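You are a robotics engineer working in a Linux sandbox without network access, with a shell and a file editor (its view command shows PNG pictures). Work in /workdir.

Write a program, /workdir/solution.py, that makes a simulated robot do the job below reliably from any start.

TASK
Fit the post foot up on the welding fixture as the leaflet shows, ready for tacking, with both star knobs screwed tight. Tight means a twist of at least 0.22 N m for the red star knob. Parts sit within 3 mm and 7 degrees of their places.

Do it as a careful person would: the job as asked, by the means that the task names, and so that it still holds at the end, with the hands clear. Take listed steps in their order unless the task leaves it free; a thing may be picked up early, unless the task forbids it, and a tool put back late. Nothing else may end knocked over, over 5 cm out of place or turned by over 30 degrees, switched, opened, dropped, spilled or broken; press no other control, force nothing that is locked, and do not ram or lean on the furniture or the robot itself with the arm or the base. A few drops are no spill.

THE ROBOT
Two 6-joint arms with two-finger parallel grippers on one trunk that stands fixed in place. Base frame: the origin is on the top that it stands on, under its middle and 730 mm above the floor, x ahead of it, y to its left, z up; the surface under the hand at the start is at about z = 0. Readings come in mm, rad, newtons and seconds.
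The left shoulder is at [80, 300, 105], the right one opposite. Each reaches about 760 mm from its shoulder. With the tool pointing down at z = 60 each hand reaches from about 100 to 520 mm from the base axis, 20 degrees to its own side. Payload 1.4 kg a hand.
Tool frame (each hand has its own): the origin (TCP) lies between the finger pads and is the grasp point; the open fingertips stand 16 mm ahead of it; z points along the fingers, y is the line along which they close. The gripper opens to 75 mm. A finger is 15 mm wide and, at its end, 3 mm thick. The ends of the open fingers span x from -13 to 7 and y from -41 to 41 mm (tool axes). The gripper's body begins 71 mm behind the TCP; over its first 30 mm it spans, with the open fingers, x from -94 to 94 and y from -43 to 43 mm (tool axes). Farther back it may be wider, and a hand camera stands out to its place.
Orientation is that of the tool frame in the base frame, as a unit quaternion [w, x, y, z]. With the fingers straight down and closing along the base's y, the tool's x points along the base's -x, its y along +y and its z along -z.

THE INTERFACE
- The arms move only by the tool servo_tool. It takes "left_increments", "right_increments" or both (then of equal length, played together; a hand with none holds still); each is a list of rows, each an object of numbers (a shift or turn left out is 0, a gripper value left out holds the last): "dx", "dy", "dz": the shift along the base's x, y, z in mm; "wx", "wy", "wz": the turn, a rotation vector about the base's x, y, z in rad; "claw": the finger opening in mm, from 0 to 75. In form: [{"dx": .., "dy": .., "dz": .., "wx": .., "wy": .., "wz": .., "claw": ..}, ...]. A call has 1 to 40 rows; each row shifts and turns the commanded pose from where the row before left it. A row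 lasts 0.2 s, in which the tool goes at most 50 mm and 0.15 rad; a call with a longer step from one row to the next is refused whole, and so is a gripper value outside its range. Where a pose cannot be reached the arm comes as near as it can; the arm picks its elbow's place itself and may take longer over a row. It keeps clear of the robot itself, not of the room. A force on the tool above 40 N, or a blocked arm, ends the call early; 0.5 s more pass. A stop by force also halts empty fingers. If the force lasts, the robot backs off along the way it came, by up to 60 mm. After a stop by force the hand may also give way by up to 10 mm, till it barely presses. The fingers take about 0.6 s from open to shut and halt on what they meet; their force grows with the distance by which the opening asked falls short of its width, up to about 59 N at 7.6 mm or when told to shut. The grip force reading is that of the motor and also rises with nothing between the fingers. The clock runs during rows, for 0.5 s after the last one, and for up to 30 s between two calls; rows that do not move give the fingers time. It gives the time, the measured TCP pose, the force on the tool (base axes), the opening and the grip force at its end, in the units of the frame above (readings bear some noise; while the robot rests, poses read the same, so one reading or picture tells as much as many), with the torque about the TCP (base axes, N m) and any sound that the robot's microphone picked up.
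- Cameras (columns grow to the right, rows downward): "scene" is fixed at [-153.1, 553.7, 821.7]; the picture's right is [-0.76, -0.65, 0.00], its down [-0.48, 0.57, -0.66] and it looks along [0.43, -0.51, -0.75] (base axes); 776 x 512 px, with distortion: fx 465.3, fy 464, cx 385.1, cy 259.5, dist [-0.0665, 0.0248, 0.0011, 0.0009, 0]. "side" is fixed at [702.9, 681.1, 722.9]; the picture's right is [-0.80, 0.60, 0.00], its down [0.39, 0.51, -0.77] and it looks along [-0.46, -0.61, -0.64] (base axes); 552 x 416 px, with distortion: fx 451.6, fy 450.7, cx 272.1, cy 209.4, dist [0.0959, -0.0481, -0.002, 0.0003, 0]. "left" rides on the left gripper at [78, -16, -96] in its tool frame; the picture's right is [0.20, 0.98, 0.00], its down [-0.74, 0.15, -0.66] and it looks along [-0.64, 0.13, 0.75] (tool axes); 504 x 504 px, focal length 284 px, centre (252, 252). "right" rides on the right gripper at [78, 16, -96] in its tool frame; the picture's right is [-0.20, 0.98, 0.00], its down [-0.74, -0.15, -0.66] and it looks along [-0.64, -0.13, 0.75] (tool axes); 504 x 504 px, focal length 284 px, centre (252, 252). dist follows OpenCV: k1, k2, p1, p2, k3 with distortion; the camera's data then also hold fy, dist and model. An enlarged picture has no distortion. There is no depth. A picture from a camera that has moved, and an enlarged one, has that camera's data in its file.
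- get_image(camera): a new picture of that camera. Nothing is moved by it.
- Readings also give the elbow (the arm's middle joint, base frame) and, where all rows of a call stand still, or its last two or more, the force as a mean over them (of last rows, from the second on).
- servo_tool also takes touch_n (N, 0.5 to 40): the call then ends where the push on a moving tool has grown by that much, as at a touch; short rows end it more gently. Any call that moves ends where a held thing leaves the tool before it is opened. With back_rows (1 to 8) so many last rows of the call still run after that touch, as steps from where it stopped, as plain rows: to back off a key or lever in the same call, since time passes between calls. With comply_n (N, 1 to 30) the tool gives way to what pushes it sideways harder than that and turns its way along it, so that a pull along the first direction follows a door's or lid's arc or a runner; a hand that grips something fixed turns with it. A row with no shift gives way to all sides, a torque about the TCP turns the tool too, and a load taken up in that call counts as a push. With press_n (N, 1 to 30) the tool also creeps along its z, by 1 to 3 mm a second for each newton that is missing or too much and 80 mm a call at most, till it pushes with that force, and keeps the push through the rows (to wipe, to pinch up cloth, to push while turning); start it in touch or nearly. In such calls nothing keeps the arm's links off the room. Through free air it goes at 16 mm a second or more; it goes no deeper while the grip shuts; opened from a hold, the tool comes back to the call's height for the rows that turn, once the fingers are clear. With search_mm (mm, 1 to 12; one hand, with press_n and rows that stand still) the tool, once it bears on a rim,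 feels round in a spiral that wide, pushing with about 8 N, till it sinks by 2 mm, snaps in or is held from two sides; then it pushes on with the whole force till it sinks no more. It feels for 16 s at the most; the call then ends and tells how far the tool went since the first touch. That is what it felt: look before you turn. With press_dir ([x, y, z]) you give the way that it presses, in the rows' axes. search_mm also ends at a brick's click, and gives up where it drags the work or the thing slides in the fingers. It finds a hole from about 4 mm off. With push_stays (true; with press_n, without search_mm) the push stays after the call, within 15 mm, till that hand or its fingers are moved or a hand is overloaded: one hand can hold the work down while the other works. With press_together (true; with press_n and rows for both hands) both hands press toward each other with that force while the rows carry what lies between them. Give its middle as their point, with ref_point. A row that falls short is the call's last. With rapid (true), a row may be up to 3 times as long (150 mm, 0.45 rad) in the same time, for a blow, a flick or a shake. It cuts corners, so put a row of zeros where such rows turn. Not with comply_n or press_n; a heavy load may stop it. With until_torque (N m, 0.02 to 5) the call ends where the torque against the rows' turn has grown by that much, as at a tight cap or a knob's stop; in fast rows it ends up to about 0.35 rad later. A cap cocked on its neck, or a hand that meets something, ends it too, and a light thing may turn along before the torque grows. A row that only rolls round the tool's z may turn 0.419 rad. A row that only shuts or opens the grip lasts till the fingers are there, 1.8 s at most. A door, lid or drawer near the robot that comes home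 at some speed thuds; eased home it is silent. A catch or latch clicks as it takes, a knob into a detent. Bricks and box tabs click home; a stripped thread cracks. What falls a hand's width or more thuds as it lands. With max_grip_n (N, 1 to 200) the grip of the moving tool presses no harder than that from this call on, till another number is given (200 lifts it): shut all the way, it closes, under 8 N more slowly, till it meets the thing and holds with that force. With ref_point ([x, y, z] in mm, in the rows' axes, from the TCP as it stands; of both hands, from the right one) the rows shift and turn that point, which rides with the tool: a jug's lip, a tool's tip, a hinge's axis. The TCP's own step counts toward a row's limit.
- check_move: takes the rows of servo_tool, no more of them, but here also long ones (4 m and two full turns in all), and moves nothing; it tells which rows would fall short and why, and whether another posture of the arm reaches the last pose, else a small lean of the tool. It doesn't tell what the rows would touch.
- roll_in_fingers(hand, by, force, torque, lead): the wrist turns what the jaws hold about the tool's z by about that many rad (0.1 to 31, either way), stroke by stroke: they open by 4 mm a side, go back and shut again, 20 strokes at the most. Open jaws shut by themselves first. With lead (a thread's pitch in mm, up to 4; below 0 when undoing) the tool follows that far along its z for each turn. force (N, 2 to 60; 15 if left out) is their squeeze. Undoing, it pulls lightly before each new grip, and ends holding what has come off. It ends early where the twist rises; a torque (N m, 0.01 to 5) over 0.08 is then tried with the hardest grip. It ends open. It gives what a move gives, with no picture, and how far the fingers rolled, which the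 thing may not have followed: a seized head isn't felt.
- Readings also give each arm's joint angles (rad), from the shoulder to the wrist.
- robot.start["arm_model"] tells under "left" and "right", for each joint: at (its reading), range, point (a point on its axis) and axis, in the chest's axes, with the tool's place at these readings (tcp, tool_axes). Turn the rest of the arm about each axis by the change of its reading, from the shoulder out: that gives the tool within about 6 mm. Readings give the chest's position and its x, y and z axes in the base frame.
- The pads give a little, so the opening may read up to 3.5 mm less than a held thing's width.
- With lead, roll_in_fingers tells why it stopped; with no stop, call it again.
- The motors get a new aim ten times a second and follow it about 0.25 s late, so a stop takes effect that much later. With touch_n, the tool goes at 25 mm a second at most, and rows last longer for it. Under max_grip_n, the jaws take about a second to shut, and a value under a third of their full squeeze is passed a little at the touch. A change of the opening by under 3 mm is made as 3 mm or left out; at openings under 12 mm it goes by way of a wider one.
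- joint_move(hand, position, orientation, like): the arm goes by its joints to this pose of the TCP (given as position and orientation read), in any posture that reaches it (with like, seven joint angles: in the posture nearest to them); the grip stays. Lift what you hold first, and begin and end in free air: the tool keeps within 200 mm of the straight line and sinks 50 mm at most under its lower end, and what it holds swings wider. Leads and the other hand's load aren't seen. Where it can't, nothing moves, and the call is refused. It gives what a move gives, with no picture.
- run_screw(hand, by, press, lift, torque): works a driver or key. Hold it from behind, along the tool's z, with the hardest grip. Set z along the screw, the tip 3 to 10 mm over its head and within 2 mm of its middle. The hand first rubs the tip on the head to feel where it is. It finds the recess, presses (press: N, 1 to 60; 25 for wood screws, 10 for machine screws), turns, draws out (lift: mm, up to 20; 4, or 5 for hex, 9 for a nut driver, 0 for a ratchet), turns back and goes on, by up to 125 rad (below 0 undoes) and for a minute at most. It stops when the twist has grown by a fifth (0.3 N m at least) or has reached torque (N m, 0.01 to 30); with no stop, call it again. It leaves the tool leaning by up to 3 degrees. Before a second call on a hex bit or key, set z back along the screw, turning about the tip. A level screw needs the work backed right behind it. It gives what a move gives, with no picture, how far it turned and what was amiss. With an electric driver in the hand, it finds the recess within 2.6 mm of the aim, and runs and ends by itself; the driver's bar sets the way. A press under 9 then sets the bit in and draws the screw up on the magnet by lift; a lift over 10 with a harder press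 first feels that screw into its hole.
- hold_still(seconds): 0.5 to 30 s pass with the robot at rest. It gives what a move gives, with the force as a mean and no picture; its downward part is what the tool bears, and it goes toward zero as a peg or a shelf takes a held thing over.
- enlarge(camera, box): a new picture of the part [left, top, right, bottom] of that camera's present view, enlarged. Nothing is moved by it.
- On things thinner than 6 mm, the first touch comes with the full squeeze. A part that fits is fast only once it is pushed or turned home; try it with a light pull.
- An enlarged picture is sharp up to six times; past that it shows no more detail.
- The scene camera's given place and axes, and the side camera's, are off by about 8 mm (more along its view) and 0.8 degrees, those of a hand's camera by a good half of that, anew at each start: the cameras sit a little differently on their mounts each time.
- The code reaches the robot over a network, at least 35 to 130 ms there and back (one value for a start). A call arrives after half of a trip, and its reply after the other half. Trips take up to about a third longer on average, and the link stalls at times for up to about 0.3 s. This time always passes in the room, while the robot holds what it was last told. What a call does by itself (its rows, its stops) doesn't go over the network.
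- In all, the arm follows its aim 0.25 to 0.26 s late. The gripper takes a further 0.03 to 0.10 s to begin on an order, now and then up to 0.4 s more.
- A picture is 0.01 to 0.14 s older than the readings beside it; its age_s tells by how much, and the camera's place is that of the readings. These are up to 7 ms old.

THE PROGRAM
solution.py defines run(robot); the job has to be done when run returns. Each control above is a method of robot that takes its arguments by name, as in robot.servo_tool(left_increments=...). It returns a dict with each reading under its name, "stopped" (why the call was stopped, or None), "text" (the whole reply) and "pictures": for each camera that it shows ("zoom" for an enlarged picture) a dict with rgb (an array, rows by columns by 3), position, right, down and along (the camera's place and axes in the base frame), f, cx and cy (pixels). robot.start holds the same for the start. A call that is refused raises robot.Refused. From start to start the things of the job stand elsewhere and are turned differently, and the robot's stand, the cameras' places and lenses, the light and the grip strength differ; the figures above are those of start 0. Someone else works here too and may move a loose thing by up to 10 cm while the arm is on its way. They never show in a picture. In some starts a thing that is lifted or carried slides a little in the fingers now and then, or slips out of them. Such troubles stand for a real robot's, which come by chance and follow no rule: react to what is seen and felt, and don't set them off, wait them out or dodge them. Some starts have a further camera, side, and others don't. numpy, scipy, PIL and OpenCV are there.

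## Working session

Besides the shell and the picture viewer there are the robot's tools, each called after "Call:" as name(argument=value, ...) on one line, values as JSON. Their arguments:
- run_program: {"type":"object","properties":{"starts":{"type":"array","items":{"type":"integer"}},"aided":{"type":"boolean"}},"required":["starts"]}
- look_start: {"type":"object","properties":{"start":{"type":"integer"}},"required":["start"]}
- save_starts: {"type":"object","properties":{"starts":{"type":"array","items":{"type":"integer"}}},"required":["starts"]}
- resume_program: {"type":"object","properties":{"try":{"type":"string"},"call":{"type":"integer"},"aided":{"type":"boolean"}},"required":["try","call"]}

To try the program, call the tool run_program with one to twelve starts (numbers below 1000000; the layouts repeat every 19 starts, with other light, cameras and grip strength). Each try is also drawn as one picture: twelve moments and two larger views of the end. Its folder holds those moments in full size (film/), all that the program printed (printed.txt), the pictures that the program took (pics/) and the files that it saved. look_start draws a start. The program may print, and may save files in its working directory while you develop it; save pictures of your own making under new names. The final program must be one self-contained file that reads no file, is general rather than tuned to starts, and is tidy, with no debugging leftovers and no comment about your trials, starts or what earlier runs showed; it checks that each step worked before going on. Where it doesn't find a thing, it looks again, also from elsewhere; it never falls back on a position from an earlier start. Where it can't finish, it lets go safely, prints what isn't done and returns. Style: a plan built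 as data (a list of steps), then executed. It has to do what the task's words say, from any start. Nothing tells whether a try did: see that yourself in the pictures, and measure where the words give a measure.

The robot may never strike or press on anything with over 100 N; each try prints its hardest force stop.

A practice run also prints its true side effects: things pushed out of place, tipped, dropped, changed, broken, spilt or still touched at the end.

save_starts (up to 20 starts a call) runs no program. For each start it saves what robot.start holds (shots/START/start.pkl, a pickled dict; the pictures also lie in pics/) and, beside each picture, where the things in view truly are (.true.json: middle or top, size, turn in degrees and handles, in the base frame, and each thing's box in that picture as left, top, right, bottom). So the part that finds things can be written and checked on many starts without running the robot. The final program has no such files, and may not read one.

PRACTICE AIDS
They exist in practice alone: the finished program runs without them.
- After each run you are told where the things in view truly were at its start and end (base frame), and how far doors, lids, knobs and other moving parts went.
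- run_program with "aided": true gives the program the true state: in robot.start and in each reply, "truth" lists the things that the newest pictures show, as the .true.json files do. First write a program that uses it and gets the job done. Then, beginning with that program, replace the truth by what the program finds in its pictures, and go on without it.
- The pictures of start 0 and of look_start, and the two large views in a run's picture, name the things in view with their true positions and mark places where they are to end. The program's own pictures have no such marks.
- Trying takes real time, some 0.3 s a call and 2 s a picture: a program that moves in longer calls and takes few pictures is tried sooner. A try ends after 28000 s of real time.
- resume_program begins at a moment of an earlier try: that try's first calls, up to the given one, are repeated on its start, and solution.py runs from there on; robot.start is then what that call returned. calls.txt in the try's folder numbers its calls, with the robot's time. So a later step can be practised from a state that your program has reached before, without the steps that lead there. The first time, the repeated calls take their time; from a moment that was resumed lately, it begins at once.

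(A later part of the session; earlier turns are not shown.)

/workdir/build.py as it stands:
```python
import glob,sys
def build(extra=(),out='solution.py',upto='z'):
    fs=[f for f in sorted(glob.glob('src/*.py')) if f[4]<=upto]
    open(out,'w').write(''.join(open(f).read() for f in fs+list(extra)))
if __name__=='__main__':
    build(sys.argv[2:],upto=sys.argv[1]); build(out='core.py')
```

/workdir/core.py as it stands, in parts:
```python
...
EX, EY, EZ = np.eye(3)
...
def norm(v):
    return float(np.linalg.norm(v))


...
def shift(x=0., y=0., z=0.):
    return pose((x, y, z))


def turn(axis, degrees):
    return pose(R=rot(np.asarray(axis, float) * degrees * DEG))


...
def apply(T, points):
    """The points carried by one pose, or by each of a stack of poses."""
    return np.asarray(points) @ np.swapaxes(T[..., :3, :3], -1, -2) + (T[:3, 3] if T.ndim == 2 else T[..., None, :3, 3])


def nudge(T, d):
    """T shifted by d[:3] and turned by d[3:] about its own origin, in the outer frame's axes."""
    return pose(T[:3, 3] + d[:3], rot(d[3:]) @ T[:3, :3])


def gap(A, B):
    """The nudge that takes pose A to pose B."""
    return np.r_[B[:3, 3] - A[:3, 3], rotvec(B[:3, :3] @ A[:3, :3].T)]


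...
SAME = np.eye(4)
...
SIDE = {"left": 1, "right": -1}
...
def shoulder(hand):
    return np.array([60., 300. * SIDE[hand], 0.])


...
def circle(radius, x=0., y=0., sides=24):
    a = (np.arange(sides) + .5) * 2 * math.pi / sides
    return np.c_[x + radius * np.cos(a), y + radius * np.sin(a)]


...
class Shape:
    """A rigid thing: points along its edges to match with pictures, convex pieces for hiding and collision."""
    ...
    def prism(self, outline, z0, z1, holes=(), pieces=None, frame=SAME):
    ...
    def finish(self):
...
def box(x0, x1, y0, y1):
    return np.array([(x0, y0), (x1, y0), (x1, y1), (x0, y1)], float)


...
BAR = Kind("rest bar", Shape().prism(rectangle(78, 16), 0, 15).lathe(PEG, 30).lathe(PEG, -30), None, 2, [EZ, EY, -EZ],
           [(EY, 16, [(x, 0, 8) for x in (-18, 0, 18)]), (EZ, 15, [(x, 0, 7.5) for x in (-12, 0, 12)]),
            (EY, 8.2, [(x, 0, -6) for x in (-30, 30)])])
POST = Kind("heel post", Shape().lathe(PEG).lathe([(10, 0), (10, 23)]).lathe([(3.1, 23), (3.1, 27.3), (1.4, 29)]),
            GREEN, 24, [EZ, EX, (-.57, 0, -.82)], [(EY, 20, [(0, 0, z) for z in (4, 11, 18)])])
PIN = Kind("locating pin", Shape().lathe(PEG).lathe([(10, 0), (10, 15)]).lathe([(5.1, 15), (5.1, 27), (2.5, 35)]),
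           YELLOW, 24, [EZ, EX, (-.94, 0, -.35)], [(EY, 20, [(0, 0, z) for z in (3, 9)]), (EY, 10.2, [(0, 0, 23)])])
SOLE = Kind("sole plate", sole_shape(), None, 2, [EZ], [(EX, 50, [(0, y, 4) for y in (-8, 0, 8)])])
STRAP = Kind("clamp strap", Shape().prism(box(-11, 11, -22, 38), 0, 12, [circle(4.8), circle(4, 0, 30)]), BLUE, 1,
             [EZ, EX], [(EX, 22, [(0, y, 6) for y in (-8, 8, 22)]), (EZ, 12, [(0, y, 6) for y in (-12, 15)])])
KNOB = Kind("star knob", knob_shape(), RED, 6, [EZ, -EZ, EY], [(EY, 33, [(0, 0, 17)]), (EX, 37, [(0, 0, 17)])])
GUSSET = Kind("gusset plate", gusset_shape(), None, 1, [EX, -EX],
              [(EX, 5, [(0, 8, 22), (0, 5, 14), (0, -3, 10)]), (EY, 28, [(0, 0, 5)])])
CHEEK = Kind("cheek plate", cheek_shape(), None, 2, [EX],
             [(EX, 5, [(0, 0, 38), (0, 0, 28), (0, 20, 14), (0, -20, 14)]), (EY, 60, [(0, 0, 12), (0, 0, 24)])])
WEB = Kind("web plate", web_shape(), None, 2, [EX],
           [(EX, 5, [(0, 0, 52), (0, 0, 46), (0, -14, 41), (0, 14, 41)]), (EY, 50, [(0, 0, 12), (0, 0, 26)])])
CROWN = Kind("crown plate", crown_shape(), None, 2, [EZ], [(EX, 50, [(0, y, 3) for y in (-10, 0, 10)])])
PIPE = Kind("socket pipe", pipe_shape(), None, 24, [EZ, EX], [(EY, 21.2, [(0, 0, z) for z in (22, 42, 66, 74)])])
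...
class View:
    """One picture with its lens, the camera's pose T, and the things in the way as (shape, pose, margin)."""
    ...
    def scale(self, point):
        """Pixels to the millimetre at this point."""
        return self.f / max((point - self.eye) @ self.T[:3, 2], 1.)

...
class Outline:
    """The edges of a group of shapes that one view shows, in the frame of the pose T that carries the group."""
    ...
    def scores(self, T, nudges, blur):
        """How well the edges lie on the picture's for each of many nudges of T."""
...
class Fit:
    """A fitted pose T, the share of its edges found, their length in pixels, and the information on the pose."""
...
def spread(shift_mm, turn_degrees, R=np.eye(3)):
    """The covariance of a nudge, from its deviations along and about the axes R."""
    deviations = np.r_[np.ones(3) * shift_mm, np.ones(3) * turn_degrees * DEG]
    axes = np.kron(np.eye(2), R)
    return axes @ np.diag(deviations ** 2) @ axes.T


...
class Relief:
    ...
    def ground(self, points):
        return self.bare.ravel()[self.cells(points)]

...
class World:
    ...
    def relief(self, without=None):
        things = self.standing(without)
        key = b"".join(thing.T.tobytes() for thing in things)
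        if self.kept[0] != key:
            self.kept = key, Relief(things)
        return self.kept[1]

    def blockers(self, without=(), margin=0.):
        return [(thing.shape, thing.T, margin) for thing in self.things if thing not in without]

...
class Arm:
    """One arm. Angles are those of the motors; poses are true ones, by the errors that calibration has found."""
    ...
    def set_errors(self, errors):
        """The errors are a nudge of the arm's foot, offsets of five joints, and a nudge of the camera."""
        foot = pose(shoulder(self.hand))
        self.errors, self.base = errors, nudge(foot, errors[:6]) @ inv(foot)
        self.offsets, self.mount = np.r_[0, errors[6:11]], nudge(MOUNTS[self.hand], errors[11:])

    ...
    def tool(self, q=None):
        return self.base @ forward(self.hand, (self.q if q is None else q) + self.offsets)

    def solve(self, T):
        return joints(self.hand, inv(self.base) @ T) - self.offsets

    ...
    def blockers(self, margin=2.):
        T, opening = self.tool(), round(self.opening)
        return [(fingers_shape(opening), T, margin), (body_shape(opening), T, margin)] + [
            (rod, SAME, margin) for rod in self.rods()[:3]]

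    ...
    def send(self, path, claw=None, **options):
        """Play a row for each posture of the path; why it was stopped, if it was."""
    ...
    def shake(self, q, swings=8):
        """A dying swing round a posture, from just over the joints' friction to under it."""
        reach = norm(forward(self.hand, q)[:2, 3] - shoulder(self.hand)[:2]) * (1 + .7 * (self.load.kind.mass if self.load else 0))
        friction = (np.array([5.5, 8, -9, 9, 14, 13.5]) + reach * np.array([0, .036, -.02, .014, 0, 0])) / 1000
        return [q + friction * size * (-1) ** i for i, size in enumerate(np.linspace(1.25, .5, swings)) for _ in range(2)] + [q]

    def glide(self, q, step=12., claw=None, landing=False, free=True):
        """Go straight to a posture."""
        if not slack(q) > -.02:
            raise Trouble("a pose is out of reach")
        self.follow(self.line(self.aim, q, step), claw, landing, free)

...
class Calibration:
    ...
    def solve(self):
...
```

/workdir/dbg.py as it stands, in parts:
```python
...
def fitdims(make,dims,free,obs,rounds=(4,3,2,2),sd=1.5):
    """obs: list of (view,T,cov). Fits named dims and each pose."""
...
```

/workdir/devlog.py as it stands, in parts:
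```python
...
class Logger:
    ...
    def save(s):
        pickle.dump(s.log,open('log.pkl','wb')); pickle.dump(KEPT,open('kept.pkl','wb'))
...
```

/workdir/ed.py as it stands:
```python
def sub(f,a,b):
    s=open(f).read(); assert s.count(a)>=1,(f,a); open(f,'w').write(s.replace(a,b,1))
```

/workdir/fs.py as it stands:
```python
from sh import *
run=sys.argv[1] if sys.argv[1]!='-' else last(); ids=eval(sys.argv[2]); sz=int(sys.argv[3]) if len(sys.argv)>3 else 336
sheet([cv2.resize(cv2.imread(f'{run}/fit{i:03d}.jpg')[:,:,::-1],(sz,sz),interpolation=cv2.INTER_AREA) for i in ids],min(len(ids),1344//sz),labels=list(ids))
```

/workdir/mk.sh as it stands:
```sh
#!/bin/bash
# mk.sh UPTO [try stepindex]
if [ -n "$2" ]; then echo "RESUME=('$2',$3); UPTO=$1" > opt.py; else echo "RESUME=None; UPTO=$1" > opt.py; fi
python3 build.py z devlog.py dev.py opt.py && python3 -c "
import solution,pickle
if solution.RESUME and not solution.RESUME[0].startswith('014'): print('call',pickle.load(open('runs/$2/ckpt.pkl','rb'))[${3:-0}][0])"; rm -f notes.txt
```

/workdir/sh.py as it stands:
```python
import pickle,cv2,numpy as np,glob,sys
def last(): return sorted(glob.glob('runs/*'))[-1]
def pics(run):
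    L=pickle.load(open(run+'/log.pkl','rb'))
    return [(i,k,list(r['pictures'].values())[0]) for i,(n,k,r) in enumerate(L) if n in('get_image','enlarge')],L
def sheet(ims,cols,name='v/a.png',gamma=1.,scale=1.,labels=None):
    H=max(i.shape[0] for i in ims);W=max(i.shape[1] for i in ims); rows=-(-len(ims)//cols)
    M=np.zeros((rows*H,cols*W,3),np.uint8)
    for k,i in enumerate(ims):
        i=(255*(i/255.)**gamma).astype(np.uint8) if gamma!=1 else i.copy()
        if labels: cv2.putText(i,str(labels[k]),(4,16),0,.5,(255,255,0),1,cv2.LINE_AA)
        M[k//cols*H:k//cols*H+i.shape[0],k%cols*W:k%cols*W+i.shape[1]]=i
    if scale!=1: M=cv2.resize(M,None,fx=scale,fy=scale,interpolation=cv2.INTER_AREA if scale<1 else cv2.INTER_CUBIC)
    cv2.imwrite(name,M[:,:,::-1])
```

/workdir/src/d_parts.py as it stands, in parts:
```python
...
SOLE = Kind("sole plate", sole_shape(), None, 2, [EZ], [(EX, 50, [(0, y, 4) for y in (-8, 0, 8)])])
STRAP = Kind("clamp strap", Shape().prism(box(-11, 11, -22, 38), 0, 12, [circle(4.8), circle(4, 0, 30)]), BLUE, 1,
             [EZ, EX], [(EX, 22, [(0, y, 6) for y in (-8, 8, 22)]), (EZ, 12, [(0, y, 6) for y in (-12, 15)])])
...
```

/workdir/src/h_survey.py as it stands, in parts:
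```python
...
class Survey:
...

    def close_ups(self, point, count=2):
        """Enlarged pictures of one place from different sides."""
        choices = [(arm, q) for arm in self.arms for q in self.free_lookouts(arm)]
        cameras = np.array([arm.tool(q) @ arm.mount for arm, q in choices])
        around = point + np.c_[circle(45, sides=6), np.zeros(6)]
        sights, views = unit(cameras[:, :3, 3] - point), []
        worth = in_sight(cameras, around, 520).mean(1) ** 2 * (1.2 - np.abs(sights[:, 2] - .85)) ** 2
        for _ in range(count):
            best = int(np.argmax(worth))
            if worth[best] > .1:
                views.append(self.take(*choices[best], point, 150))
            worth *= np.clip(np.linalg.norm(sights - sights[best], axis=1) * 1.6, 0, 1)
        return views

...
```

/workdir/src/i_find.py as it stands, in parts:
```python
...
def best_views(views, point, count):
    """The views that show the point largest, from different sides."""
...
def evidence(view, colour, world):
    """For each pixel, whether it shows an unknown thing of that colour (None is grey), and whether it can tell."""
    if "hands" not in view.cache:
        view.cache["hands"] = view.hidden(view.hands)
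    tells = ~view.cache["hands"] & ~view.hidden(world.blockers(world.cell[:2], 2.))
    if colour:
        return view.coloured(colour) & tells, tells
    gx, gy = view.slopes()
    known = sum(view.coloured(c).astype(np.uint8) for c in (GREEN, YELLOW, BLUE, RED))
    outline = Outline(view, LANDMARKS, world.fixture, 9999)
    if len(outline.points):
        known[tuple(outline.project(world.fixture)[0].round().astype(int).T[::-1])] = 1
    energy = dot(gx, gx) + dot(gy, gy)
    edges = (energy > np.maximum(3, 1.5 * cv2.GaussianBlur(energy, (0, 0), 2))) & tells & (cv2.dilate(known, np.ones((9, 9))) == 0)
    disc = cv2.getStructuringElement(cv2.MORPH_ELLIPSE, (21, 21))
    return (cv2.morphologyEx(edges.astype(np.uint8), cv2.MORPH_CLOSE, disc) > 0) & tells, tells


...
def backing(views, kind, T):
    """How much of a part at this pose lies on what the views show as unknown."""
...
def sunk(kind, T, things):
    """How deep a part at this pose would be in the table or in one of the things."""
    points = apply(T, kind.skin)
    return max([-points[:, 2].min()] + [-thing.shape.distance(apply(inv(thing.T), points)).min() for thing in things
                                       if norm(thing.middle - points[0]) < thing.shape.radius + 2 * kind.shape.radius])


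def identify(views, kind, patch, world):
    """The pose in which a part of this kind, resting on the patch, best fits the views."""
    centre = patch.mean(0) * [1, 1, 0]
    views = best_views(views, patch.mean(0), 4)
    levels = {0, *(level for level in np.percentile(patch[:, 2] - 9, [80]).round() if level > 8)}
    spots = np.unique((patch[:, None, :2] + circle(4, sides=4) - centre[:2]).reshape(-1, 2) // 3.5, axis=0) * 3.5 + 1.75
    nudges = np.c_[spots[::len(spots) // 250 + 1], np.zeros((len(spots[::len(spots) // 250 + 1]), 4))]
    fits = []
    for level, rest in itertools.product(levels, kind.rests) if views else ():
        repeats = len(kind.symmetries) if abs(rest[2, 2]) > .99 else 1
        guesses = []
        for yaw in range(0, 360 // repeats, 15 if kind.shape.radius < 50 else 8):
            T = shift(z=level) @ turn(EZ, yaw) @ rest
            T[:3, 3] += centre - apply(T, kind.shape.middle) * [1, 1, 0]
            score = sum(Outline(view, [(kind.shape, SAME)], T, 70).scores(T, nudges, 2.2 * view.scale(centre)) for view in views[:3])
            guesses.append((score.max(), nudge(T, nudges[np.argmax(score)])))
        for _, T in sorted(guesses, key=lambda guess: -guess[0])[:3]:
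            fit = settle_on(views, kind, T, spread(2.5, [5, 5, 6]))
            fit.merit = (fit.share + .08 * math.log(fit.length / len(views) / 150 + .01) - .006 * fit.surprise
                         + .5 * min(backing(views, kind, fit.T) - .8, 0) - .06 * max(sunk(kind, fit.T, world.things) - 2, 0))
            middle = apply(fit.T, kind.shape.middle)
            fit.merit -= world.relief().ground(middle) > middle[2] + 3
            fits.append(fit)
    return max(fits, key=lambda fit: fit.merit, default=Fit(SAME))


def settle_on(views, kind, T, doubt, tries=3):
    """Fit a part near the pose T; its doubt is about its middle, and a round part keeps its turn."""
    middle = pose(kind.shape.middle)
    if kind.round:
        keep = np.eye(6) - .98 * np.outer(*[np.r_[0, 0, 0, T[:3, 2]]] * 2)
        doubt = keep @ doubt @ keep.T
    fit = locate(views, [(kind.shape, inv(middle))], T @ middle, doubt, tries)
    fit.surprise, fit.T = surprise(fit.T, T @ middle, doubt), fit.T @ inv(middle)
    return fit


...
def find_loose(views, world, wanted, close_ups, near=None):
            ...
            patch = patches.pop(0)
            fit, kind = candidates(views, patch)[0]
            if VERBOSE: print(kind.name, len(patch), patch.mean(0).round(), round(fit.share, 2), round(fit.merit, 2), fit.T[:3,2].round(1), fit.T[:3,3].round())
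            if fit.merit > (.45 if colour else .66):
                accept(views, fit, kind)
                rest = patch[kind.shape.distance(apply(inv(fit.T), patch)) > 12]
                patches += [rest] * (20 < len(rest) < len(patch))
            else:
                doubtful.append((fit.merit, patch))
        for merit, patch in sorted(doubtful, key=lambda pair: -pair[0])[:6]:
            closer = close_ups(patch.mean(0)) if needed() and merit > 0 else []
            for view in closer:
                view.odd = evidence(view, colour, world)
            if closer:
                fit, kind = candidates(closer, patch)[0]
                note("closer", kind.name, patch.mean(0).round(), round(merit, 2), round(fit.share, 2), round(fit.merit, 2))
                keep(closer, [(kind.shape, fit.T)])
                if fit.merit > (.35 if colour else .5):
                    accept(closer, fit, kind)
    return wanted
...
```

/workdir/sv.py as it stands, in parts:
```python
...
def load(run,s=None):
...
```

View /workdir/v/a.png

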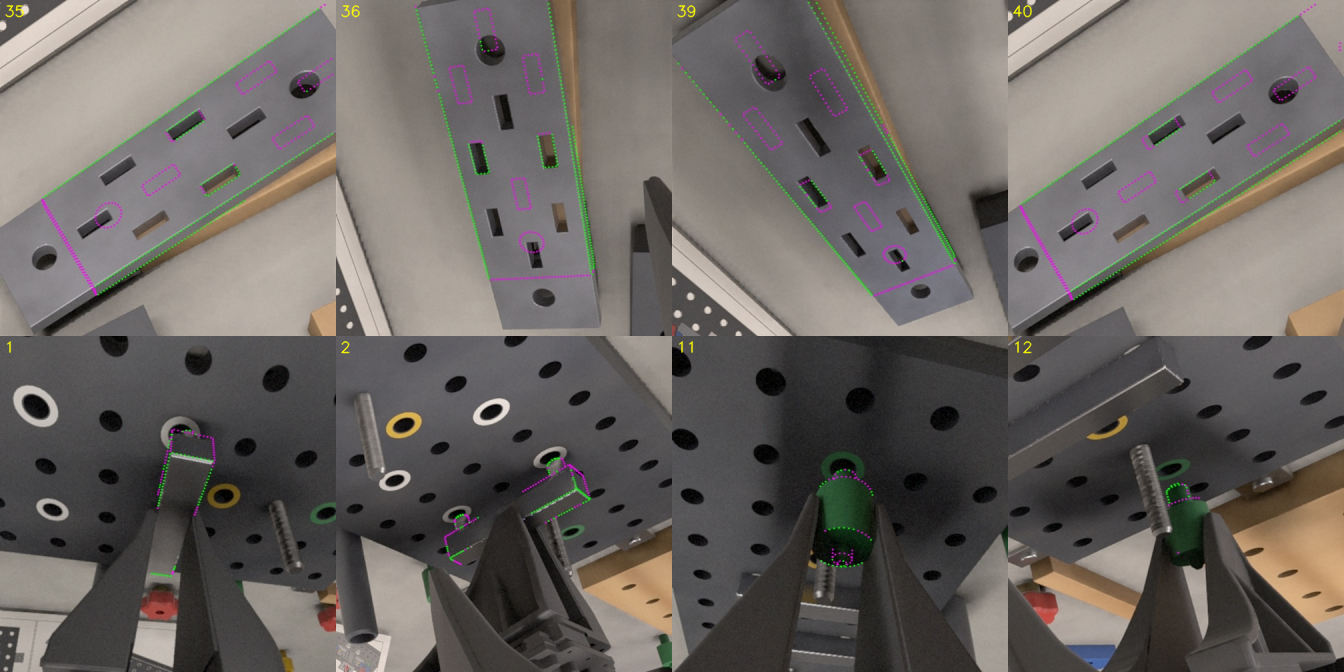

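```bash
cd /workdir && python3 - <<'EOF'
from ed import sub
s=open('src/i_find.py').read()
i=s.index('def identify'); j=s.index('def settle_on')
s=s[:i]+'''def rate(views, kind, fit, world):
    """Give a fit its merit: edges found, lying on something unknown, and not inside anything known."""
    middle = apply(fit.T, kind.shape.middle)
    fit.merit = (fit.share + .08 * math.log(fit.length / sum(view.scale(middle) for view in views) / 135 + .01)
                 + .5 * min(backing(views, kind, fit.T) - .8, 0) - .06 * max(sunk(kind, fit.T, world.things) - 2, 0)
                 - .006 * fit.surprise - (world.relief().ground(middle) > middle[2] + 3))
    return fit


def best_shift(views, kind, T, spots):
    """The score and pose of the best of the level shifts of T."""
    nudges = np.c_[spots, np.zeros((len(spots), 4))]
    score = sum(Outline(view, [(kind.shape, SAME)], T, 70).scores(T, nudges, 2.2 * view.scale(T[:3, 3])) for view in views[:3])
    return score.max(), nudge(T, nudges[np.argmax(score)])


def identify(views, kind, patch, world):
    """The pose in which a part of this kind, resting on the patch, best fits the views."""
    centre, doubt = patch.mean(0) * [1, 1, 0], spread(2.5, [5, 5, 6])
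    views = best_views(views, patch.mean(0), 4)
    levels = {0, *(level for level in np.percentile(patch[:, 2] - 9, [80]).round() if level > 8)}
    spots = np.unique((patch[:, None, :2] + circle(4, sides=4) - centre[:2]).reshape(-1, 2) // 3.5, axis=0) * 3.5 + 1.75
    fits = []
    for level, rest in itertools.product(levels, kind.rests) if views else ():
        repeats = len(kind.symmetries) if abs(rest[2, 2]) > .99 else 1
        guesses = []
        for yaw in range(0, 360 // repeats, 15 if kind.shape.radius < 50 else 8):
            T = shift(z=level) @ turn(EZ, yaw) @ rest
            T[:3, 3] += centre - apply(T, kind.shape.middle) * [1, 1, 0]
            guesses.append(best_shift(views, kind, T, spots[::len(spots) // 250 + 1]))
        for _, T in sorted(guesses, key=lambda guess: -guess[0])[:3]:
            fits.append(rate(views, kind, settle_on(views, kind, T, doubt), world))
    steps = np.arange(-.6, .6, 2 / kind.shape.radius) * kind.shape.radius
    for fit in sorted(fits, key=lambda fit: -fit.merit)[:2]:
        T = best_shift(views, kind, fit.T, np.array(list(itertools.product(steps, steps))))[1]
        if norm(gap(fit.T, T)) > 3:
            fits.append(rate(views, kind, settle_on(views, kind, T, doubt), world))
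    return max(fits, key=lambda fit: fit.merit, default=Fit(SAME))


'''+s[j:]
open('src/i_find.py','w').write(s)
sub('src/i_find.py',"""    disc = cv2.getStructuringElement(cv2.MORPH_ELLIPSE, (21, 21))
""","""    disc = cv2.getStructuringElement(cv2.MORPH_ELLIPSE, (2 * round(10 * view.f / 284) + 1,) * 2)
""")
sub('src/i_find.py',"doubtful.append((fit.merit, patch))","doubtful.append((fit.merit, patch, kind.shape.radius))")
sub('src/i_find.py',"for merit, patch in sorted(doubtful","for merit, patch, radius in sorted(doubtful")
sub('src/i_find.py',"close_ups(patch.mean(0)) if","close_ups(patch.mean(0), 2 * radius + 90) if")
sub('src/i_find.py',"if fit.merit > (.35 if colour else .5):","if fit.merit > (.35 if colour else .48):")
sub('src/h_survey.py',"def close_ups(self, point, count=2):","def close_ups(self, point, span, count=2):")
sub('src/h_survey.py',"point, 150))","point, span))")
sub('src/h_survey.py',"circle(45, sides=6)","circle(span / 3, sides=6)")
EOF
./mk.sh 11 021_start0 6
```

```text
call 217
```

Call:
resume_program(try="021_start0", call=217, aided=true)

```text
start 0: the program ran to its end; ended at 1575 s after 273 calls; force stops 0; side effects: fit strap is still touched; picture: runs/022_start0/film.png
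truly, at the start (base frame, mm): slotted sole plate middle [420.0, -320.0, 18.0], turned -90.0 degrees; crown plate middle [420.0, -460.0, 17.0], turned -90.0 degrees; socket pipe middle [402.0, -62.0, 43.0], turned -85.0 degrees; rest bar middle [190.0, 440.0, 14.0], turned -87.0 degrees; locating pin middle [576.0, 173.0, 24.0], turned -176.0 degrees; heel post middle [397.0, 32.0, 21.0], turned 91.0 degrees; clamp strap middle [485.0, 299.0, 6.0], turned -63.0 degrees; gusset plate middle [272.0, -479.0, 31.0], turned -90.0 degrees; cheek plate middle [272.0, -330.0, 40.0], turned -90.0 degrees; web plate middle [272.0, -408.0, 36.0], turned -90.0 degrees; rest bar middle [99.0, 24.0, 14.0], turned 115.0 degrees; locating pin middle [150.0, 321.0, 24.0], turned 100.0 degrees; heel post middle [364.0, 427.0, 21.0], turned 104.0 degrees; clamp strap middle [163.0, 111.0, 6.0], turned -154.0 degrees; gusset plate middle [328.0, -479.0, 31.0], turned -90.0 degrees; cheek plate middle [328.0, -330.0, 40.0], turned -90.0 degrees
truly, at the end (base frame, mm): slotted sole plate middle [304.0, -66.0, 42.0], turned -90.0 degrees; crown plate middle [420.0, -460.0, 17.0], turned -90.0 degrees; socket pipe middle [402.0, -62.0, 43.0], turned -85.0 degrees; rest bar middle [305.0, -35.0, 25.0], turned -90.0 degrees; locating pin middle [305.0, -125.0, 35.0], turned -101.0 degrees; heel post middle [305.0, -185.0, 32.0], turned -180.0 degrees; clamp strap middle [305.0, 33.0, 78.0], turned 90.0 degrees; gusset plate middle [272.0, -479.0, 31.0], turned -90.0 degrees; cheek plate middle [272.0, -330.0, 40.0], turned -90.0 degrees; web plate middle [272.0, -408.0, 36.0], turned -90.0 degrees; rest bar middle [305.0, -95.0, 25.0], turned -90.0 degrees; locating pin middle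 [305.0, -5.0, 35.0], turned -65.0 degrees; heel post middle [305.0, 55.0, 32.0], turned -16.0 degrees; clamp strap middle [163.0, 111.0, 6.0], turned -154.0 degrees; gusset plate middle [328.0, -479.0, 31.0], turned -90.0 degrees; cheek plate middle [328.0, -330.0, 40.0], turned -90.0 degrees
TROUBLE the clamp strap would not go in
```

```bash
cd /workdir && cat > nt.sh <<'EOF'
#!/bin/bash
# nt.sh [run] [width]: notes without bearings
r=${1:--}; [ "$r" = "-" ] && r=$(ls -d runs/* | tail -1)
sed 's/bear [0-9.]* [0-9]*; //g; s/  */ /g; s/\[ /[/g; s/ \]/]/g' $r/notes.txt | cut -c1-${2:-600}; echo; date
EOF
chmod +x nt.sh; ./nt.sh - 900
```

```text
@6 call 217 t 0; 
pick sole plate right 1.3; seen 0.77 1204 [0.6 1.7 -0.4 0.2 0.2 0.5]; #0; grip 0.0 [1.1 -0.8 1.2 -0.1 0.2 0.2]; 
seat sole plate right 0.2; load 0.75 1129 [0.6 -0.1 -0.0 0.0 -0.1 0.2]; #1; #2; off [3.98 -2.18 7.19] 4.45; off [-0.75 -0.69 3.59] 0.88; in [-0.5 -0.6 -4.4] [0. 0. -4.6]; down -1.0 [0.8 0.9 -3.8]; sits 0.76 [-0.7 -0.6 -1.3 0.6 -0.7 0.1]; #3; #4; 
@7 call 235 t 778; 
pick clamp strap left 3.6; seen 0.77 894 [0.9 0.3 0.0 0.0 -0.0 -0.2]; #5; grip -0.3 [-0.0 -0.4 1.7 -0.2 -0.1 -0.0]; 
seat clamp strap left 0.7; load 0.74 657 [1.6 -0.6 -2.1 -0.5 2.0 -0.6]; #6; #7; off [-0.55 1.34 6.58] 1.5; off [-0.42 -0.62 5.61] 0.63; in [0.7 -0.4 -0.2] [0.4 -1. -0.3]; load 0.76 663 [0.2 -0.0 -0.2 -0.0 1.0 -0.1]; #8; #9; off [0.64 -0.88 6.84] 0.9; off [-0.85 2.37 0.73] 2.44; off [-0.25 -0.42 5.86] 0.45; in [0.8 -1.2 0.6] [1. -0.8 1.6]; load 0.73 636 [0.1 -0.0 -0.2 -0.2 0.2 -0.0]; #10; #11; off [0.4 0.69 6.83] 0.73; off [0.33 -0.9 4.44] 0.9; off [0.68 -0.06 3.38] 0.69; in [1. -0.6 0.9] [0.2 -0.2 0.1]; load 0.76 646 [-0.1 0.0 0.2 -0.1 -0.1 0.0]; #12; #13; off [-0.64 -0.31 5.91] 0.72; off [0.47 -0.94 3.65] 0.95; off [-0.1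 -0.41 4.58] 0.44; in [0.7 0.1 0.5] [-0.1 -0.3 0.1]; load 0.74 647 [0.0 -0.0 -0.1 0.2 -0.0 -0.1]; #14; #15; off [0.66 0.82 3.2] 0.88; off [-0.52 0.14 2.38] 0.59; in [0. -0.1 0.6] [0.9 0.5 -1.3]; 
TROUBLE the clamp strap would not go in; 
seat clamp strap left 0.7; load 0.76 662 [-0.0 -0.0 0.0 -0.0 -0.0 0.1]; #16; #17; off [-0.82 -0.24 5.72] 0.92; off [0.85 -1.09 4.54] 1.11; off [0.23 -0.7 2.67] 0.71; in [-0.1 -0.7 0.4] [0.9 -0.6 -0.3]; load 0.77 682 [-0.0 -0.0 0.0 0.1 -0.0 -0.0]; #18; #19; off [-1.4 0.9 5.85] 1.4; off [-0.67 -0.57 5.95] 0.72; off [0.23 -0.07 1.58] 0.28; in [0.7 0.2 0.7] [0.9 -0.9 1.1]; load 0.74 653 [0.0 -0.0 -0.1 0.2 -0.1 -0.0]; #20; #21; off [-0.24 1.41 8.12] 1.47; off [1.53 1.63 1.97] 1.64; off [0.3 -1.97 4.24] 1.99; in [0.5 -0.9 0.8] [-0.1 -2.3 3.1]; load 0.77 665 [-0.0 0.0 0.1 -0.0 0.2 0.0]; #22; #23; off [-0.91 0.11 5.61] 0.94; off [-1.58 -0.21 4.03] 1.63; off [0.87 -0.19 3.86] 0.9; in [1. -1. 0.8] [-0.7 -1. 1.]; load 0.75 645 [0.0 0.0 -0.1 -0.1 -0.1 0.0]; #24; #25; off [-0.17 0.46 3.6] 0.51; off [1.15 -0.84 6.17] 1.26; off [-0.28 0.57 2.97] 0.58; in [-0.1 0. 0.8] [1.1 -1.1 1.1]; 
TROUBLE the clamp strap would not go in; 
pick clamp strap left 2.1; seen 0.74 785 [0.4 -2.8 -0.0 0.0 0.0 -0.4]; #26; grip -0.3 [-0.7 -0.1 0.1 0.3 -0.4 0.0]; 
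seat clamp strap left 0.2; load 0.69 699 [1.0 -0.5 -1.0 1.2 0.9 -0.2]; #27; #28; off [-2.14 2.19 5.31] 2.22; off [-0.09 0.07 5.41] 0.16; in [0.5 -1.5 -0.2] [1. -0.9 2.]; load 0.69 683 [-0.1 -0.0 -0.0 0.5 -0.1 -0.1]; #29; #30; off [1.1 -0.57 5.84] 1.14; off [-0.33 0.84 3.67] 0.85; off [-0.9 1.12 2.61] 1.14; in [0.7 -0.8 -0.2] [0.7 -0.9 1.4]; load 0.67 676 [-0.3 -0.1 0.1 0.4 -0.6 0.1]; #31; #32; off [-0.46 -0.71 5.9] 0.76; off [-0.23 0.44 3.39] 0.45; in [1.3 -1.4 0.] [0.3 -0.6 -1.]; load 0.68 690 [0.2 0.0 -0.1 -0.1 0.5 -0.1]; #33; #34; off [0.21 0.89 4.7] 0.92; off [-0.56 -0.5 4.8] 0.56; in [0.9 -2. -0.4] [-0.7 0.1 -0.3]; load 0.68 678 [0.1 0.0 -0.1 -0.0 0.2 -0.1]; #35; #36; off [-0.17 -0.39 5.26] 0.4; in [0.5 -1.1 -0.2] [-0.7 -0.6 -0.7]; 
TROUBLE the clamp strap would not go in; 
seat clamp strap left 0.2; load 0.7 705 [-0.3 -0.0 0.3 0.3 -0.3 0.0]; #37; #38; off [-0.32 0.43 6.52] 0.44; in [1.4 -0.8 -0.4] [-0.3 1. -1.4]; load 0.67 674 [0.0 -0.0 -0.1 0.1 -0.1 0.0]; #39; #40; off [-0.32 0.39 5.23] 0.39; in [1. -1.5 -0.2] [-1.2 1.2 -1.3]; load 0.66 667 [0.0 -0.0 -0.1 -0.1 -0.0 0.1]; #41; #42; off [0.19 0.04 4.73] 0.19; in [0.5 -2.1 -0.5] [-1.6 0.6 -0.9]; load 0.67 680 [-0.0 0.1 0.0 -0.0 -0.1 -0.1]; #43; #44; off [0.47 -0.57 5.58] 0.59; off [0.12 -0.22 5.14] 0.22; in [-0. -0.8 -0.5] [-0.1 -0.8 1.5]; load 0.66 671 [-0.1 -0.0 -0.0 0.0 -0.0 0.1]; #45; #46; off [-0.49 0.76 4.71] 0.79; off [-0.47 0.02 4.52] 0.48; in [0.9 -1.4 -0.4] [-0.4 -0.4 0.7]; 
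TROUBLE the clamp strap would not go in; 
pick clamp strap right 2.7; seen 0.78 899 [0.4 1.0 -0.0 0.0 0.0 1.0]; #47; grip -0.3 [0.1 0.7 -1.3 0.1 -0.3 -0.0]; 
seat clamp strap right 0.3; load 0.76 521 [-0.5 -0.4 1.1 -0.8 -0.3 -0.1]; #48; #49; off [-1.04 0.33 6.39] 1.29; off [-1.35 -2.26 0.49] 2.28; off [1.04 0.87 4.61] 1.17; in [0.4 0.7 -1.7] [0.8 -0.6 0.7]; load 0.77 538 [-0.0 0.1 0.0 -0.4 0.0 -0.0]; #50; #51; off [0.36 0.19 6.26] 0.4; in [-0. -0.8 -1.8] [-0.8 -1. -1.1]; load 0.78 538 [-0.0 -0.0 0.0 -0.1 -0.0 0.1]; #52; #53; off [-0.71 0.02 5.62] 0.77; off [0.47 0.23 1.94] 0.49; in [0.5 -0.2 -1.4] [0.1 0.8 -1.1]; load 0.77 530 [0.1 0.0 -0.1 -0.1 0.0 -0.1]; #54; #55; off [0.18 0.75 5.14] 0.75; off [-0.33 -0.74 2.85] 0.74; in [0.5 0.5 -1.8] [0. -1. -1.2]; load 0.78 545 [-0.0 -0.0 0.1 0.0 0.0 0.0]; #56; #57; off [0.13 0.22 6.9] 0.25; in [0.2 0.1 -1.8] [0. 0.7 -0.3]; 
TROUBLE the clamp strap would not go in; 
seat clamp strap right 0.3; load 0.78 546 [0.0 0.0 -0.0 -0.0 0.0 -0.0]; #58; #59; off [-0.71 -1.29 7.17] 1.32; off [0.07 -0.6 3.69] 0.6; in [1.5 -1.1 -1.6] [0. -0.5 -1.3]; load 0.78 541 [-0.1 -0.0 0.1 0.0 -0.0 -0.1]; #60; #61; off [-0.04 0.45 6.29] 0.48; in [-0.1 -0.9 -1.9] [-1.9 -1.1 -2.]; load 0.79 552 [0.0 -0.0 -0.1 -0.0 0.0 -0.0]; #62; #63; off [-0.14 0.32 7.8] 0.34; in [-0.5 -0.3 -1.5] [0.3 -1. 0.2]; load 0.79 534 [0.1 0.0 -0.1 0.0 0.0 -0.0]; #64; #65; off [-0.03 0. 2.1] 0.07; in [0.2 -0.5 -1.3] [0. 0.2 -0.5]; load 0.77 540 [-0.0 0.0 0.0 -0.0 0.0 -0.0]; #66; #67; off [-0.07 -0.7 4.81] 0.71; off [0.39 -0.72 2.99] 0.74; in [0.4 0.4 -1.4] [-1.4 -0.7 -1.2]; 
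TROUBLE the clamp strap would not go in; 
pick clamp strap left 2.5; seen 0.72 682 [0.7 -2.4 -0.0 0.0 0.0 0.1]; #68; grip -0.7 [0.3 -0.2 2.3 0.2 0.3 0.2]; 
seat clamp strap left 0.2; load 0.67 691 [0.8 -0.5 -1.2 1.2 0.6 -0.2]; #69; #70; off [-2.57 1.87 6.56] 2.61; off [-0.08 -0. 5.65] 0.09; in [1.5 -1. -0.5] [0.2 0.9 0.6]; load 0.67 671 [-0.1 -0.2 0.0 0.6 -0.1 0.0]; #71; #72; off [-0.01 0.01 3.71] 0.06; in [0.7 -0.9 -0.1] [0.7 -0.5 0.2]; load 0.67 679 [-0.2 0.1 0.0 0.3 -0.5 -0.2]; #73; #74; off [-0.1 -0.75 6.29] 0.77; off [0.04 1.51 2.08] 1.57; off [1.04 -1.39 5.01] 1.42; in [0.9 -2. -0.4] [-1.2 0.3 -1.4]; load 0.68 693 [0.2 -0.0 0.0 -0.0 0.2 -0.0]; #75; #76; off [0.54 -1.96 7.06] 1.99; off [-0.79 0.81 2.2] 0.82; off [-0.42 0.68 4.58] 0.71; in [1.1 -1. -0.2] [-0.8 0.2 -0.3]; load 0.68 697 [-0.1 0.0 0.2 0.1 0.0 -0.0]; #77; #78; off [-0.44 0.92 4.88] 0.97; off [-0.43 0.43 5.24] 0.47; in [0.8 -2. -0.6] [-1.4 1. -1.5]; 
TROUBLE the clamp strap would not go in; 

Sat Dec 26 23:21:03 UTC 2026
```

```bash
cd /workdir && python3 fs.py - "[5,8,9,47,50,51]" 448
```

```text
(no output)
```

View /workdir/v/a.png

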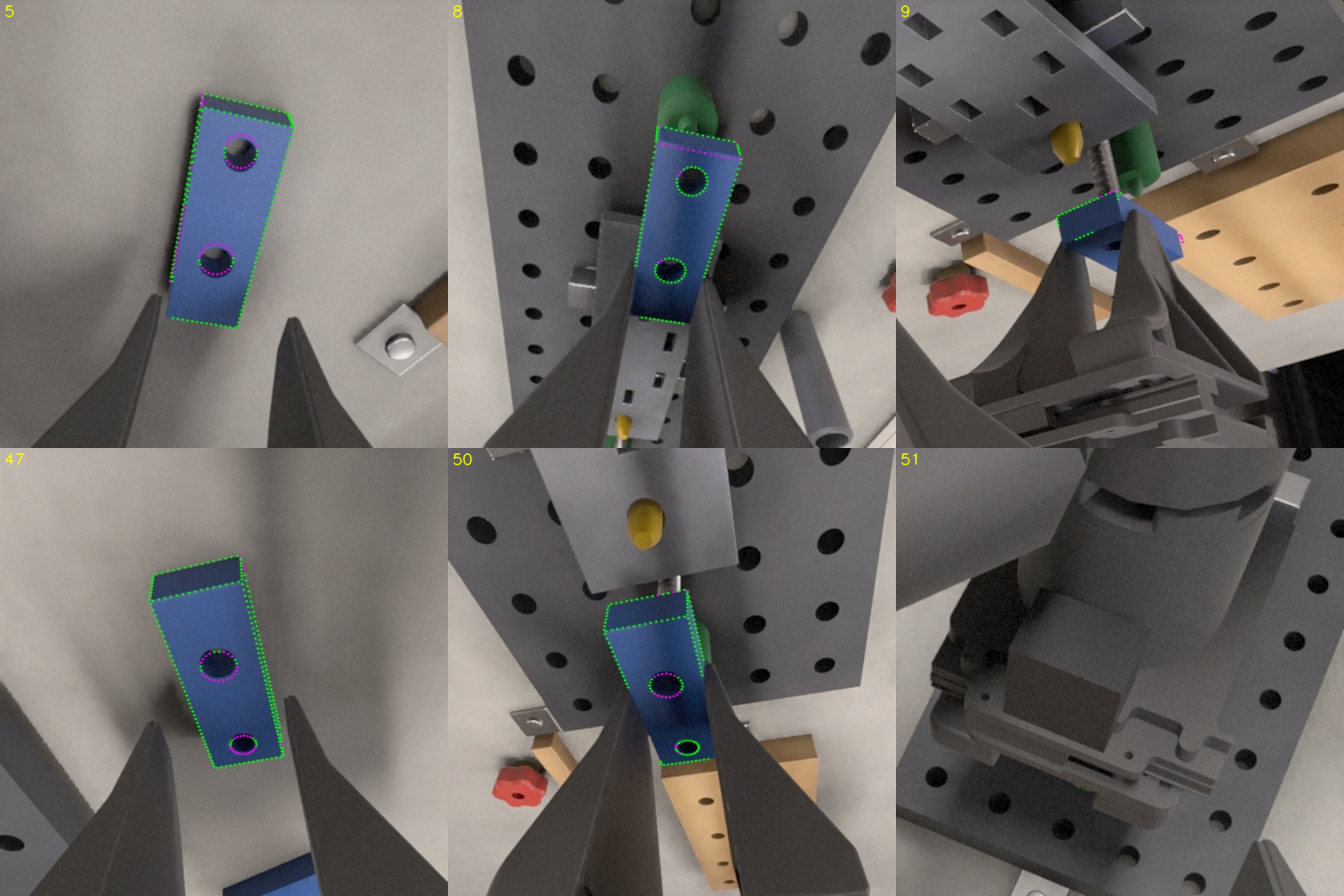

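```bash
cd /workdir && sed -n 40,60p dbg.py; cat > kv.py <<'EOF'
from dbg import *
KINDS={k.name:k for k in (BAR,POST,PIN,SOLE,STRAP,KNOB,GUSSET,CHEEK,WEB,CROWN,PIPE)}
class R0: start=pickle.load(open('shots/0/start.pkl','rb'))
def mkview(d,arms,key='jpg'):
    T=d['T']; v=View(dict(rgb=cv2.imdecode(d[key],1),f=d['f'],cx=d['c'][0]+.5,cy=d['c'][1]+.5,position=T[:3,3],right=T[:3,0],down=T[:3,1],along=T[:3,2]))
    a=arms[d['hand']=='right']
    if 'errors' in d: a.set_errors(d['errors'][0]); a.other.set_errors(d['errors'][1])
    a.q,a.other.q,a.opening,a.other.opening=d['q'],d['oq'],d['op'],d['oop']
    v.arm=a; v.q=d['q']; v.hands=v.blockers=a.blockers()+a.other.blockers(6); v.d=d; return v
def newworld():
    w=World(); arms=[Arm(R0,h,w) for h in SIDE]; arms[0].other,arms[1].other=arms[1],arms[0]; return w,arms
def kept(run,ids=None):
    K=pickle.load(open(f'runs/{run}/kept.pkl','rb')); w,arms=newworld()
    return [mkview(K[i],arms) for i in (range(len(K)) if ids is None else ids)]
EOF
cat > d1.py <<'EOF'
from kv import *
V=kept('022_start0',[5,26,47,68,8,29,50,71])
def make(w,a,b,h,r1,r2,p): return Shape().prism(box(-w,w,a,b),0,h,[circle(r1),circle(r2,0,p)]).finish()
obs=[(v,v.d['item'][0][1],spread(2,2)) for v in V]
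r=fitdims(make,dict(w=11,a=-22,b=38,h=12,r1=4.8,r2=4,p=30),['a','b','h','r1','r2','p'],obs,rounds=(4,4,3,3,2,2)); print(r[0])
EOF
python3 d1.py; sed -n 236,250p runs/022_start0/calls.txt
```

```text
            miss=off-(J@d)[:,None]; lk=w*np.exp(-.5*(miss/width)**2)
            wt=lk.sum(1)/(lk.sum(1)+.25)*l/30/.25; mean=(lk*miss).sum(1)/(lk.sum(1)+1e-9)
            H=J.T@(J*wt[:,None])+P; d+=np.linalg.solve(H,J.T@(wt*mean)+P@(pull-d))
        for k,name in enumerate(free): dims[name]+=d[k]
        Ts=[nudge(T,d[n+6*i:n+6*i+6]) for i,T in enumerate(Ts)]
    s=np.sqrt(np.diag(np.linalg.inv(H)))
    print(' '.join(f'{k}={dims[k]:.2f}({s[i]:.2f})' for i,k in enumerate(free)))
    return dims,Ts
a=-20.91(0.10) b=39.03(0.13) h=11.70(0.11) r1=4.68(0.04) r2=3.88(0.03) p=30.10(0.12)
{'w': 11, 'a': np.float64(-20.908697381440458), 'b': np.float64(39.026728995957534), 'h': np.float64(11.703531042185954), 'r1': np.float64(4.676143012582728), 'r2': np.float64(3.8838117169272923), 'p': np.float64(30.097033158734245)}
236 781.5 s servo_tool
237 788.7 s servo_tool
238 788.8 s enlarge
239 793.9 s servo_tool
240 795.3 s servo_tool
241 796.7 s servo_tool
242 805.3 s servo_tool
243 811.9 s servo_tool
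244 812.0 s enlarge
245 812.1 s enlarge
246 816.9 s servo_tool
247 821.5 s servo_tool
248 825.9 s servo_tool
249 826.0 s enlarge
250 826.1 s enlarge
```

```bash
cd /workdir && python3 - <<'EOF'
from ed import sub
sub('src/d_parts.py',"box(-11, 11, -22, 38), 0, 12, [circle(4.8), circle(4, 0, 30)]","box(-11, 11, -21, 39), 0, 11.8, [circle(4.7), circle(3.9, 0, 30)]")
EOF
cat > solution.py <<'EOF'
def run(robot):
    def show(n,r): print(n,r['clock'],r['left_position'],r['left_contact_force'],r['stopped'])
    show('start',robot.start)
    r=robot.servo_tool(left_increments=[{}]*2,press_n=10,search_mm=3,press_dir=[0,0,-1]); show('search',r)
    print([l for l in r['text'].split('\n') if not l.startswith(('left_','right','chest','truth'))][:6])
    print([(t['name'],t['middle']) for t in r['truth'] if 'strap' in t['name']], list(r.get('pictures',{})))
    show('still',robot.servo_tool(left_increments=[{}]*3))
    show('open',robot.servo_tool(left_increments=[{'claw':32},{}]))
    show('up',robot.servo_tool(left_increments=[{'dz':5}]*6))
EOF
```

```text
(no output)
```

Call:
resume_program(try="022_start0", call=247, aided=true)

```text
start 0: the program crashed; ended at 839 s after 1 calls; force stops 0; side effects: fit strap is still touched; picture: runs/023_start0/film.png
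truly, at the start (base frame, mm): slotted sole plate middle [420.0, -320.0, 18.0], turned -90.0 degrees; crown plate middle [420.0, -460.0, 17.0], turned -90.0 degrees; socket pipe middle [402.0, -62.0, 43.0], turned -85.0 degrees; rest bar middle [190.0, 440.0, 14.0], turned -87.0 degrees; locating pin middle [576.0, 173.0, 24.0], turned -176.0 degrees; heel post middle [397.0, 32.0, 21.0], turned 91.0 degrees; clamp strap middle [485.0, 299.0, 6.0], turned -63.0 degrees; gusset plate middle [272.0, -479.0, 31.0], turned -90.0 degrees; cheek plate middle [272.0, -330.0, 40.0], turned -90.0 degrees; web plate middle [272.0, -408.0, 36.0], turned -90.0 degrees; rest bar middle [99.0, 24.0, 14.0], turned 115.0 degrees; locating pin middle [150.0, 321.0, 24.0], turned 100.0 degrees; heel post middle [364.0, 427.0, 21.0], turned 104.0 degrees; clamp strap middle [163.0, 111.0, 6.0], turned -154.0 degrees; gusset plate middle [328.0, -479.0, 31.0], turned -90.0 degrees; cheek plate middle [328.0, -330.0, 40.0], turned -90.0 degrees
truly, at the end (base frame, mm): slotted sole plate middle [304.0, -66.0, 42.0], turned -90.0 degrees; crown plate middle [420.0, -460.0, 17.0], turned -90.0 degrees; socket pipe middle [402.0, -62.0, 43.0], turned -85.0 degrees; rest bar middle [305.0, -35.0, 25.0], turned -90.0 degrees; locating pin middle [305.0, -125.0, 35.0], turned -101.0 degrees; heel post middle [305.0, -185.0, 32.0], turned -180.0 degrees; clamp strap middle [305.0, 32.0, 72.0], turned 90.0 degrees; gusset plate middle [272.0, -479.0, 31.0], turned -90.0 degrees; cheek plate middle [272.0, -330.0, 40.0], turned -90.0 degrees; web plate middle [272.0, -408.0, 36.0], turned -90.0 degrees; rest bar middle [305.0, -95.0, 25.0], turned -90.0 degrees; locating pin middle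 [305.0, -5.0, 35.0], turned -65.0 degrees; heel post middle [305.0, 55.0, 32.0], turned -16.0 degrees; clamp strap middle [163.0, 111.0, 6.0], turned -154.0 degrees; gusset plate middle [328.0, -479.0, 31.0], turned -90.0 degrees; cheek plate middle [328.0, -330.0, 40.0], turned -90.0 degrees
start 821.5 [300.9, 23.7, 91.7] [0.7, 0.0, 1.7] None
search 838.9 [299.2, 22.0, 90.3] [0.4, -1.8, 10.5] None
['clock: 838.9', "left joints allow a turn about the tool's z of: [1.396, -2.618]", 'the left tool went since the first touch: [0.1, 0.0, -0.2]']
Traceback (most recent call last):
  File "solution.py", line 6, in run
    print([(t['name'],t['middle']) for t in r['truth'] if 'strap' in t['name']], list(r.get('pictures',{})))
                      ~^^^^^^^^^^
KeyError: 'middle'
```

```bash
cd /workdir && cat > x7.py <<'EOF'

def run(robot):
    robot=Logger(robot); world=World(); arms=[Arm(robot,h,world) for h in SIDE]; arms[0].other,arms[1].other=arms[1],arms[0]
    a=arms[0]; rng=np.random.default_rng(0); OUT={}
    T0=shift(z=22)@a.command; a.glide(a.solve(T0),landing=True); a.glide(a.solve(T0),landing=True)
    q0=a.solve(T0); reach=norm(T0[:2,3]-shoulder('left')[:2])
    band=(np.array([5.5,8,9,9,14,13.5])+reach*np.array([0,.036,.02,.014,0,0]))/1000
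    dq=a.solve(shift(z=-5)@T0)-q0; s=np.where(dq<-1e-4,-1,1); print(q0.round(2),(dq*1000).round(1),(band*1000).round(1))
    def trial(name,make,n=12):
        E=[]
        for i in range(n):
            q=a.solve(shift(*rng.uniform(-1.5,1.5,2))@T0); a.send(make(q)); E.append(np.r_[gap(a.tool(q),a.tool())[:3],(a.q-q)*1000])
        E=np.array(E); OUT[name]=E; print(name,'mean',E.mean(0).round(1),'sd',E.std(0).round(2))
    E=[]
    for i in range(8): a.send([a.aim]); E.append(np.r_[a.tool()[:3,3],a.q*1000])
    print('still',np.std(E,0).round(2))
    trial('shake',lambda q:[q]+a.shake(q))
    for nm,back,up,rows in (('b6u4r3',6,4,3),('b6u4r1',6,4,1),('b3u4r5',3,4,5),('b12u4r3',12,4,3)):
        trial(nm,lambda q:[q-dq*up/5-s*(band+back/1000)]*3+list(np.linspace(q-dq*up/5-s*back/1000+s*band*.5,q+s*band*.8,rows+1)[1:]))
    pickle.dump(OUT,open('out.pkl','wb')); robot.save()
EOF
python3 build.py h devlog.py x7.py; python3 -c "
import pickle
L=pickle.load(open('runs/022_start0/log.pkl','rb')); print([t for n,k,r in L[-8:] for t in r.get('truth',[])][:2])"
```

```text
[{'name': 'slotted sole plate', 'centre': [304.0, -66.0, 42.0], 'size': [160.0, 50.0, 8.0], 'yaw': -90.0, 'tilt': 0, 'foot_top_z': [38.0, 46.0]}, {'name': 'crown plate', 'centre': [420.0, -460.0, 17.0], 'size': [70.0, 50.0, 6.0], 'yaw': -90.0, 'tilt': 0, 'foot_top_z': [14.0, 20.0]}]
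```

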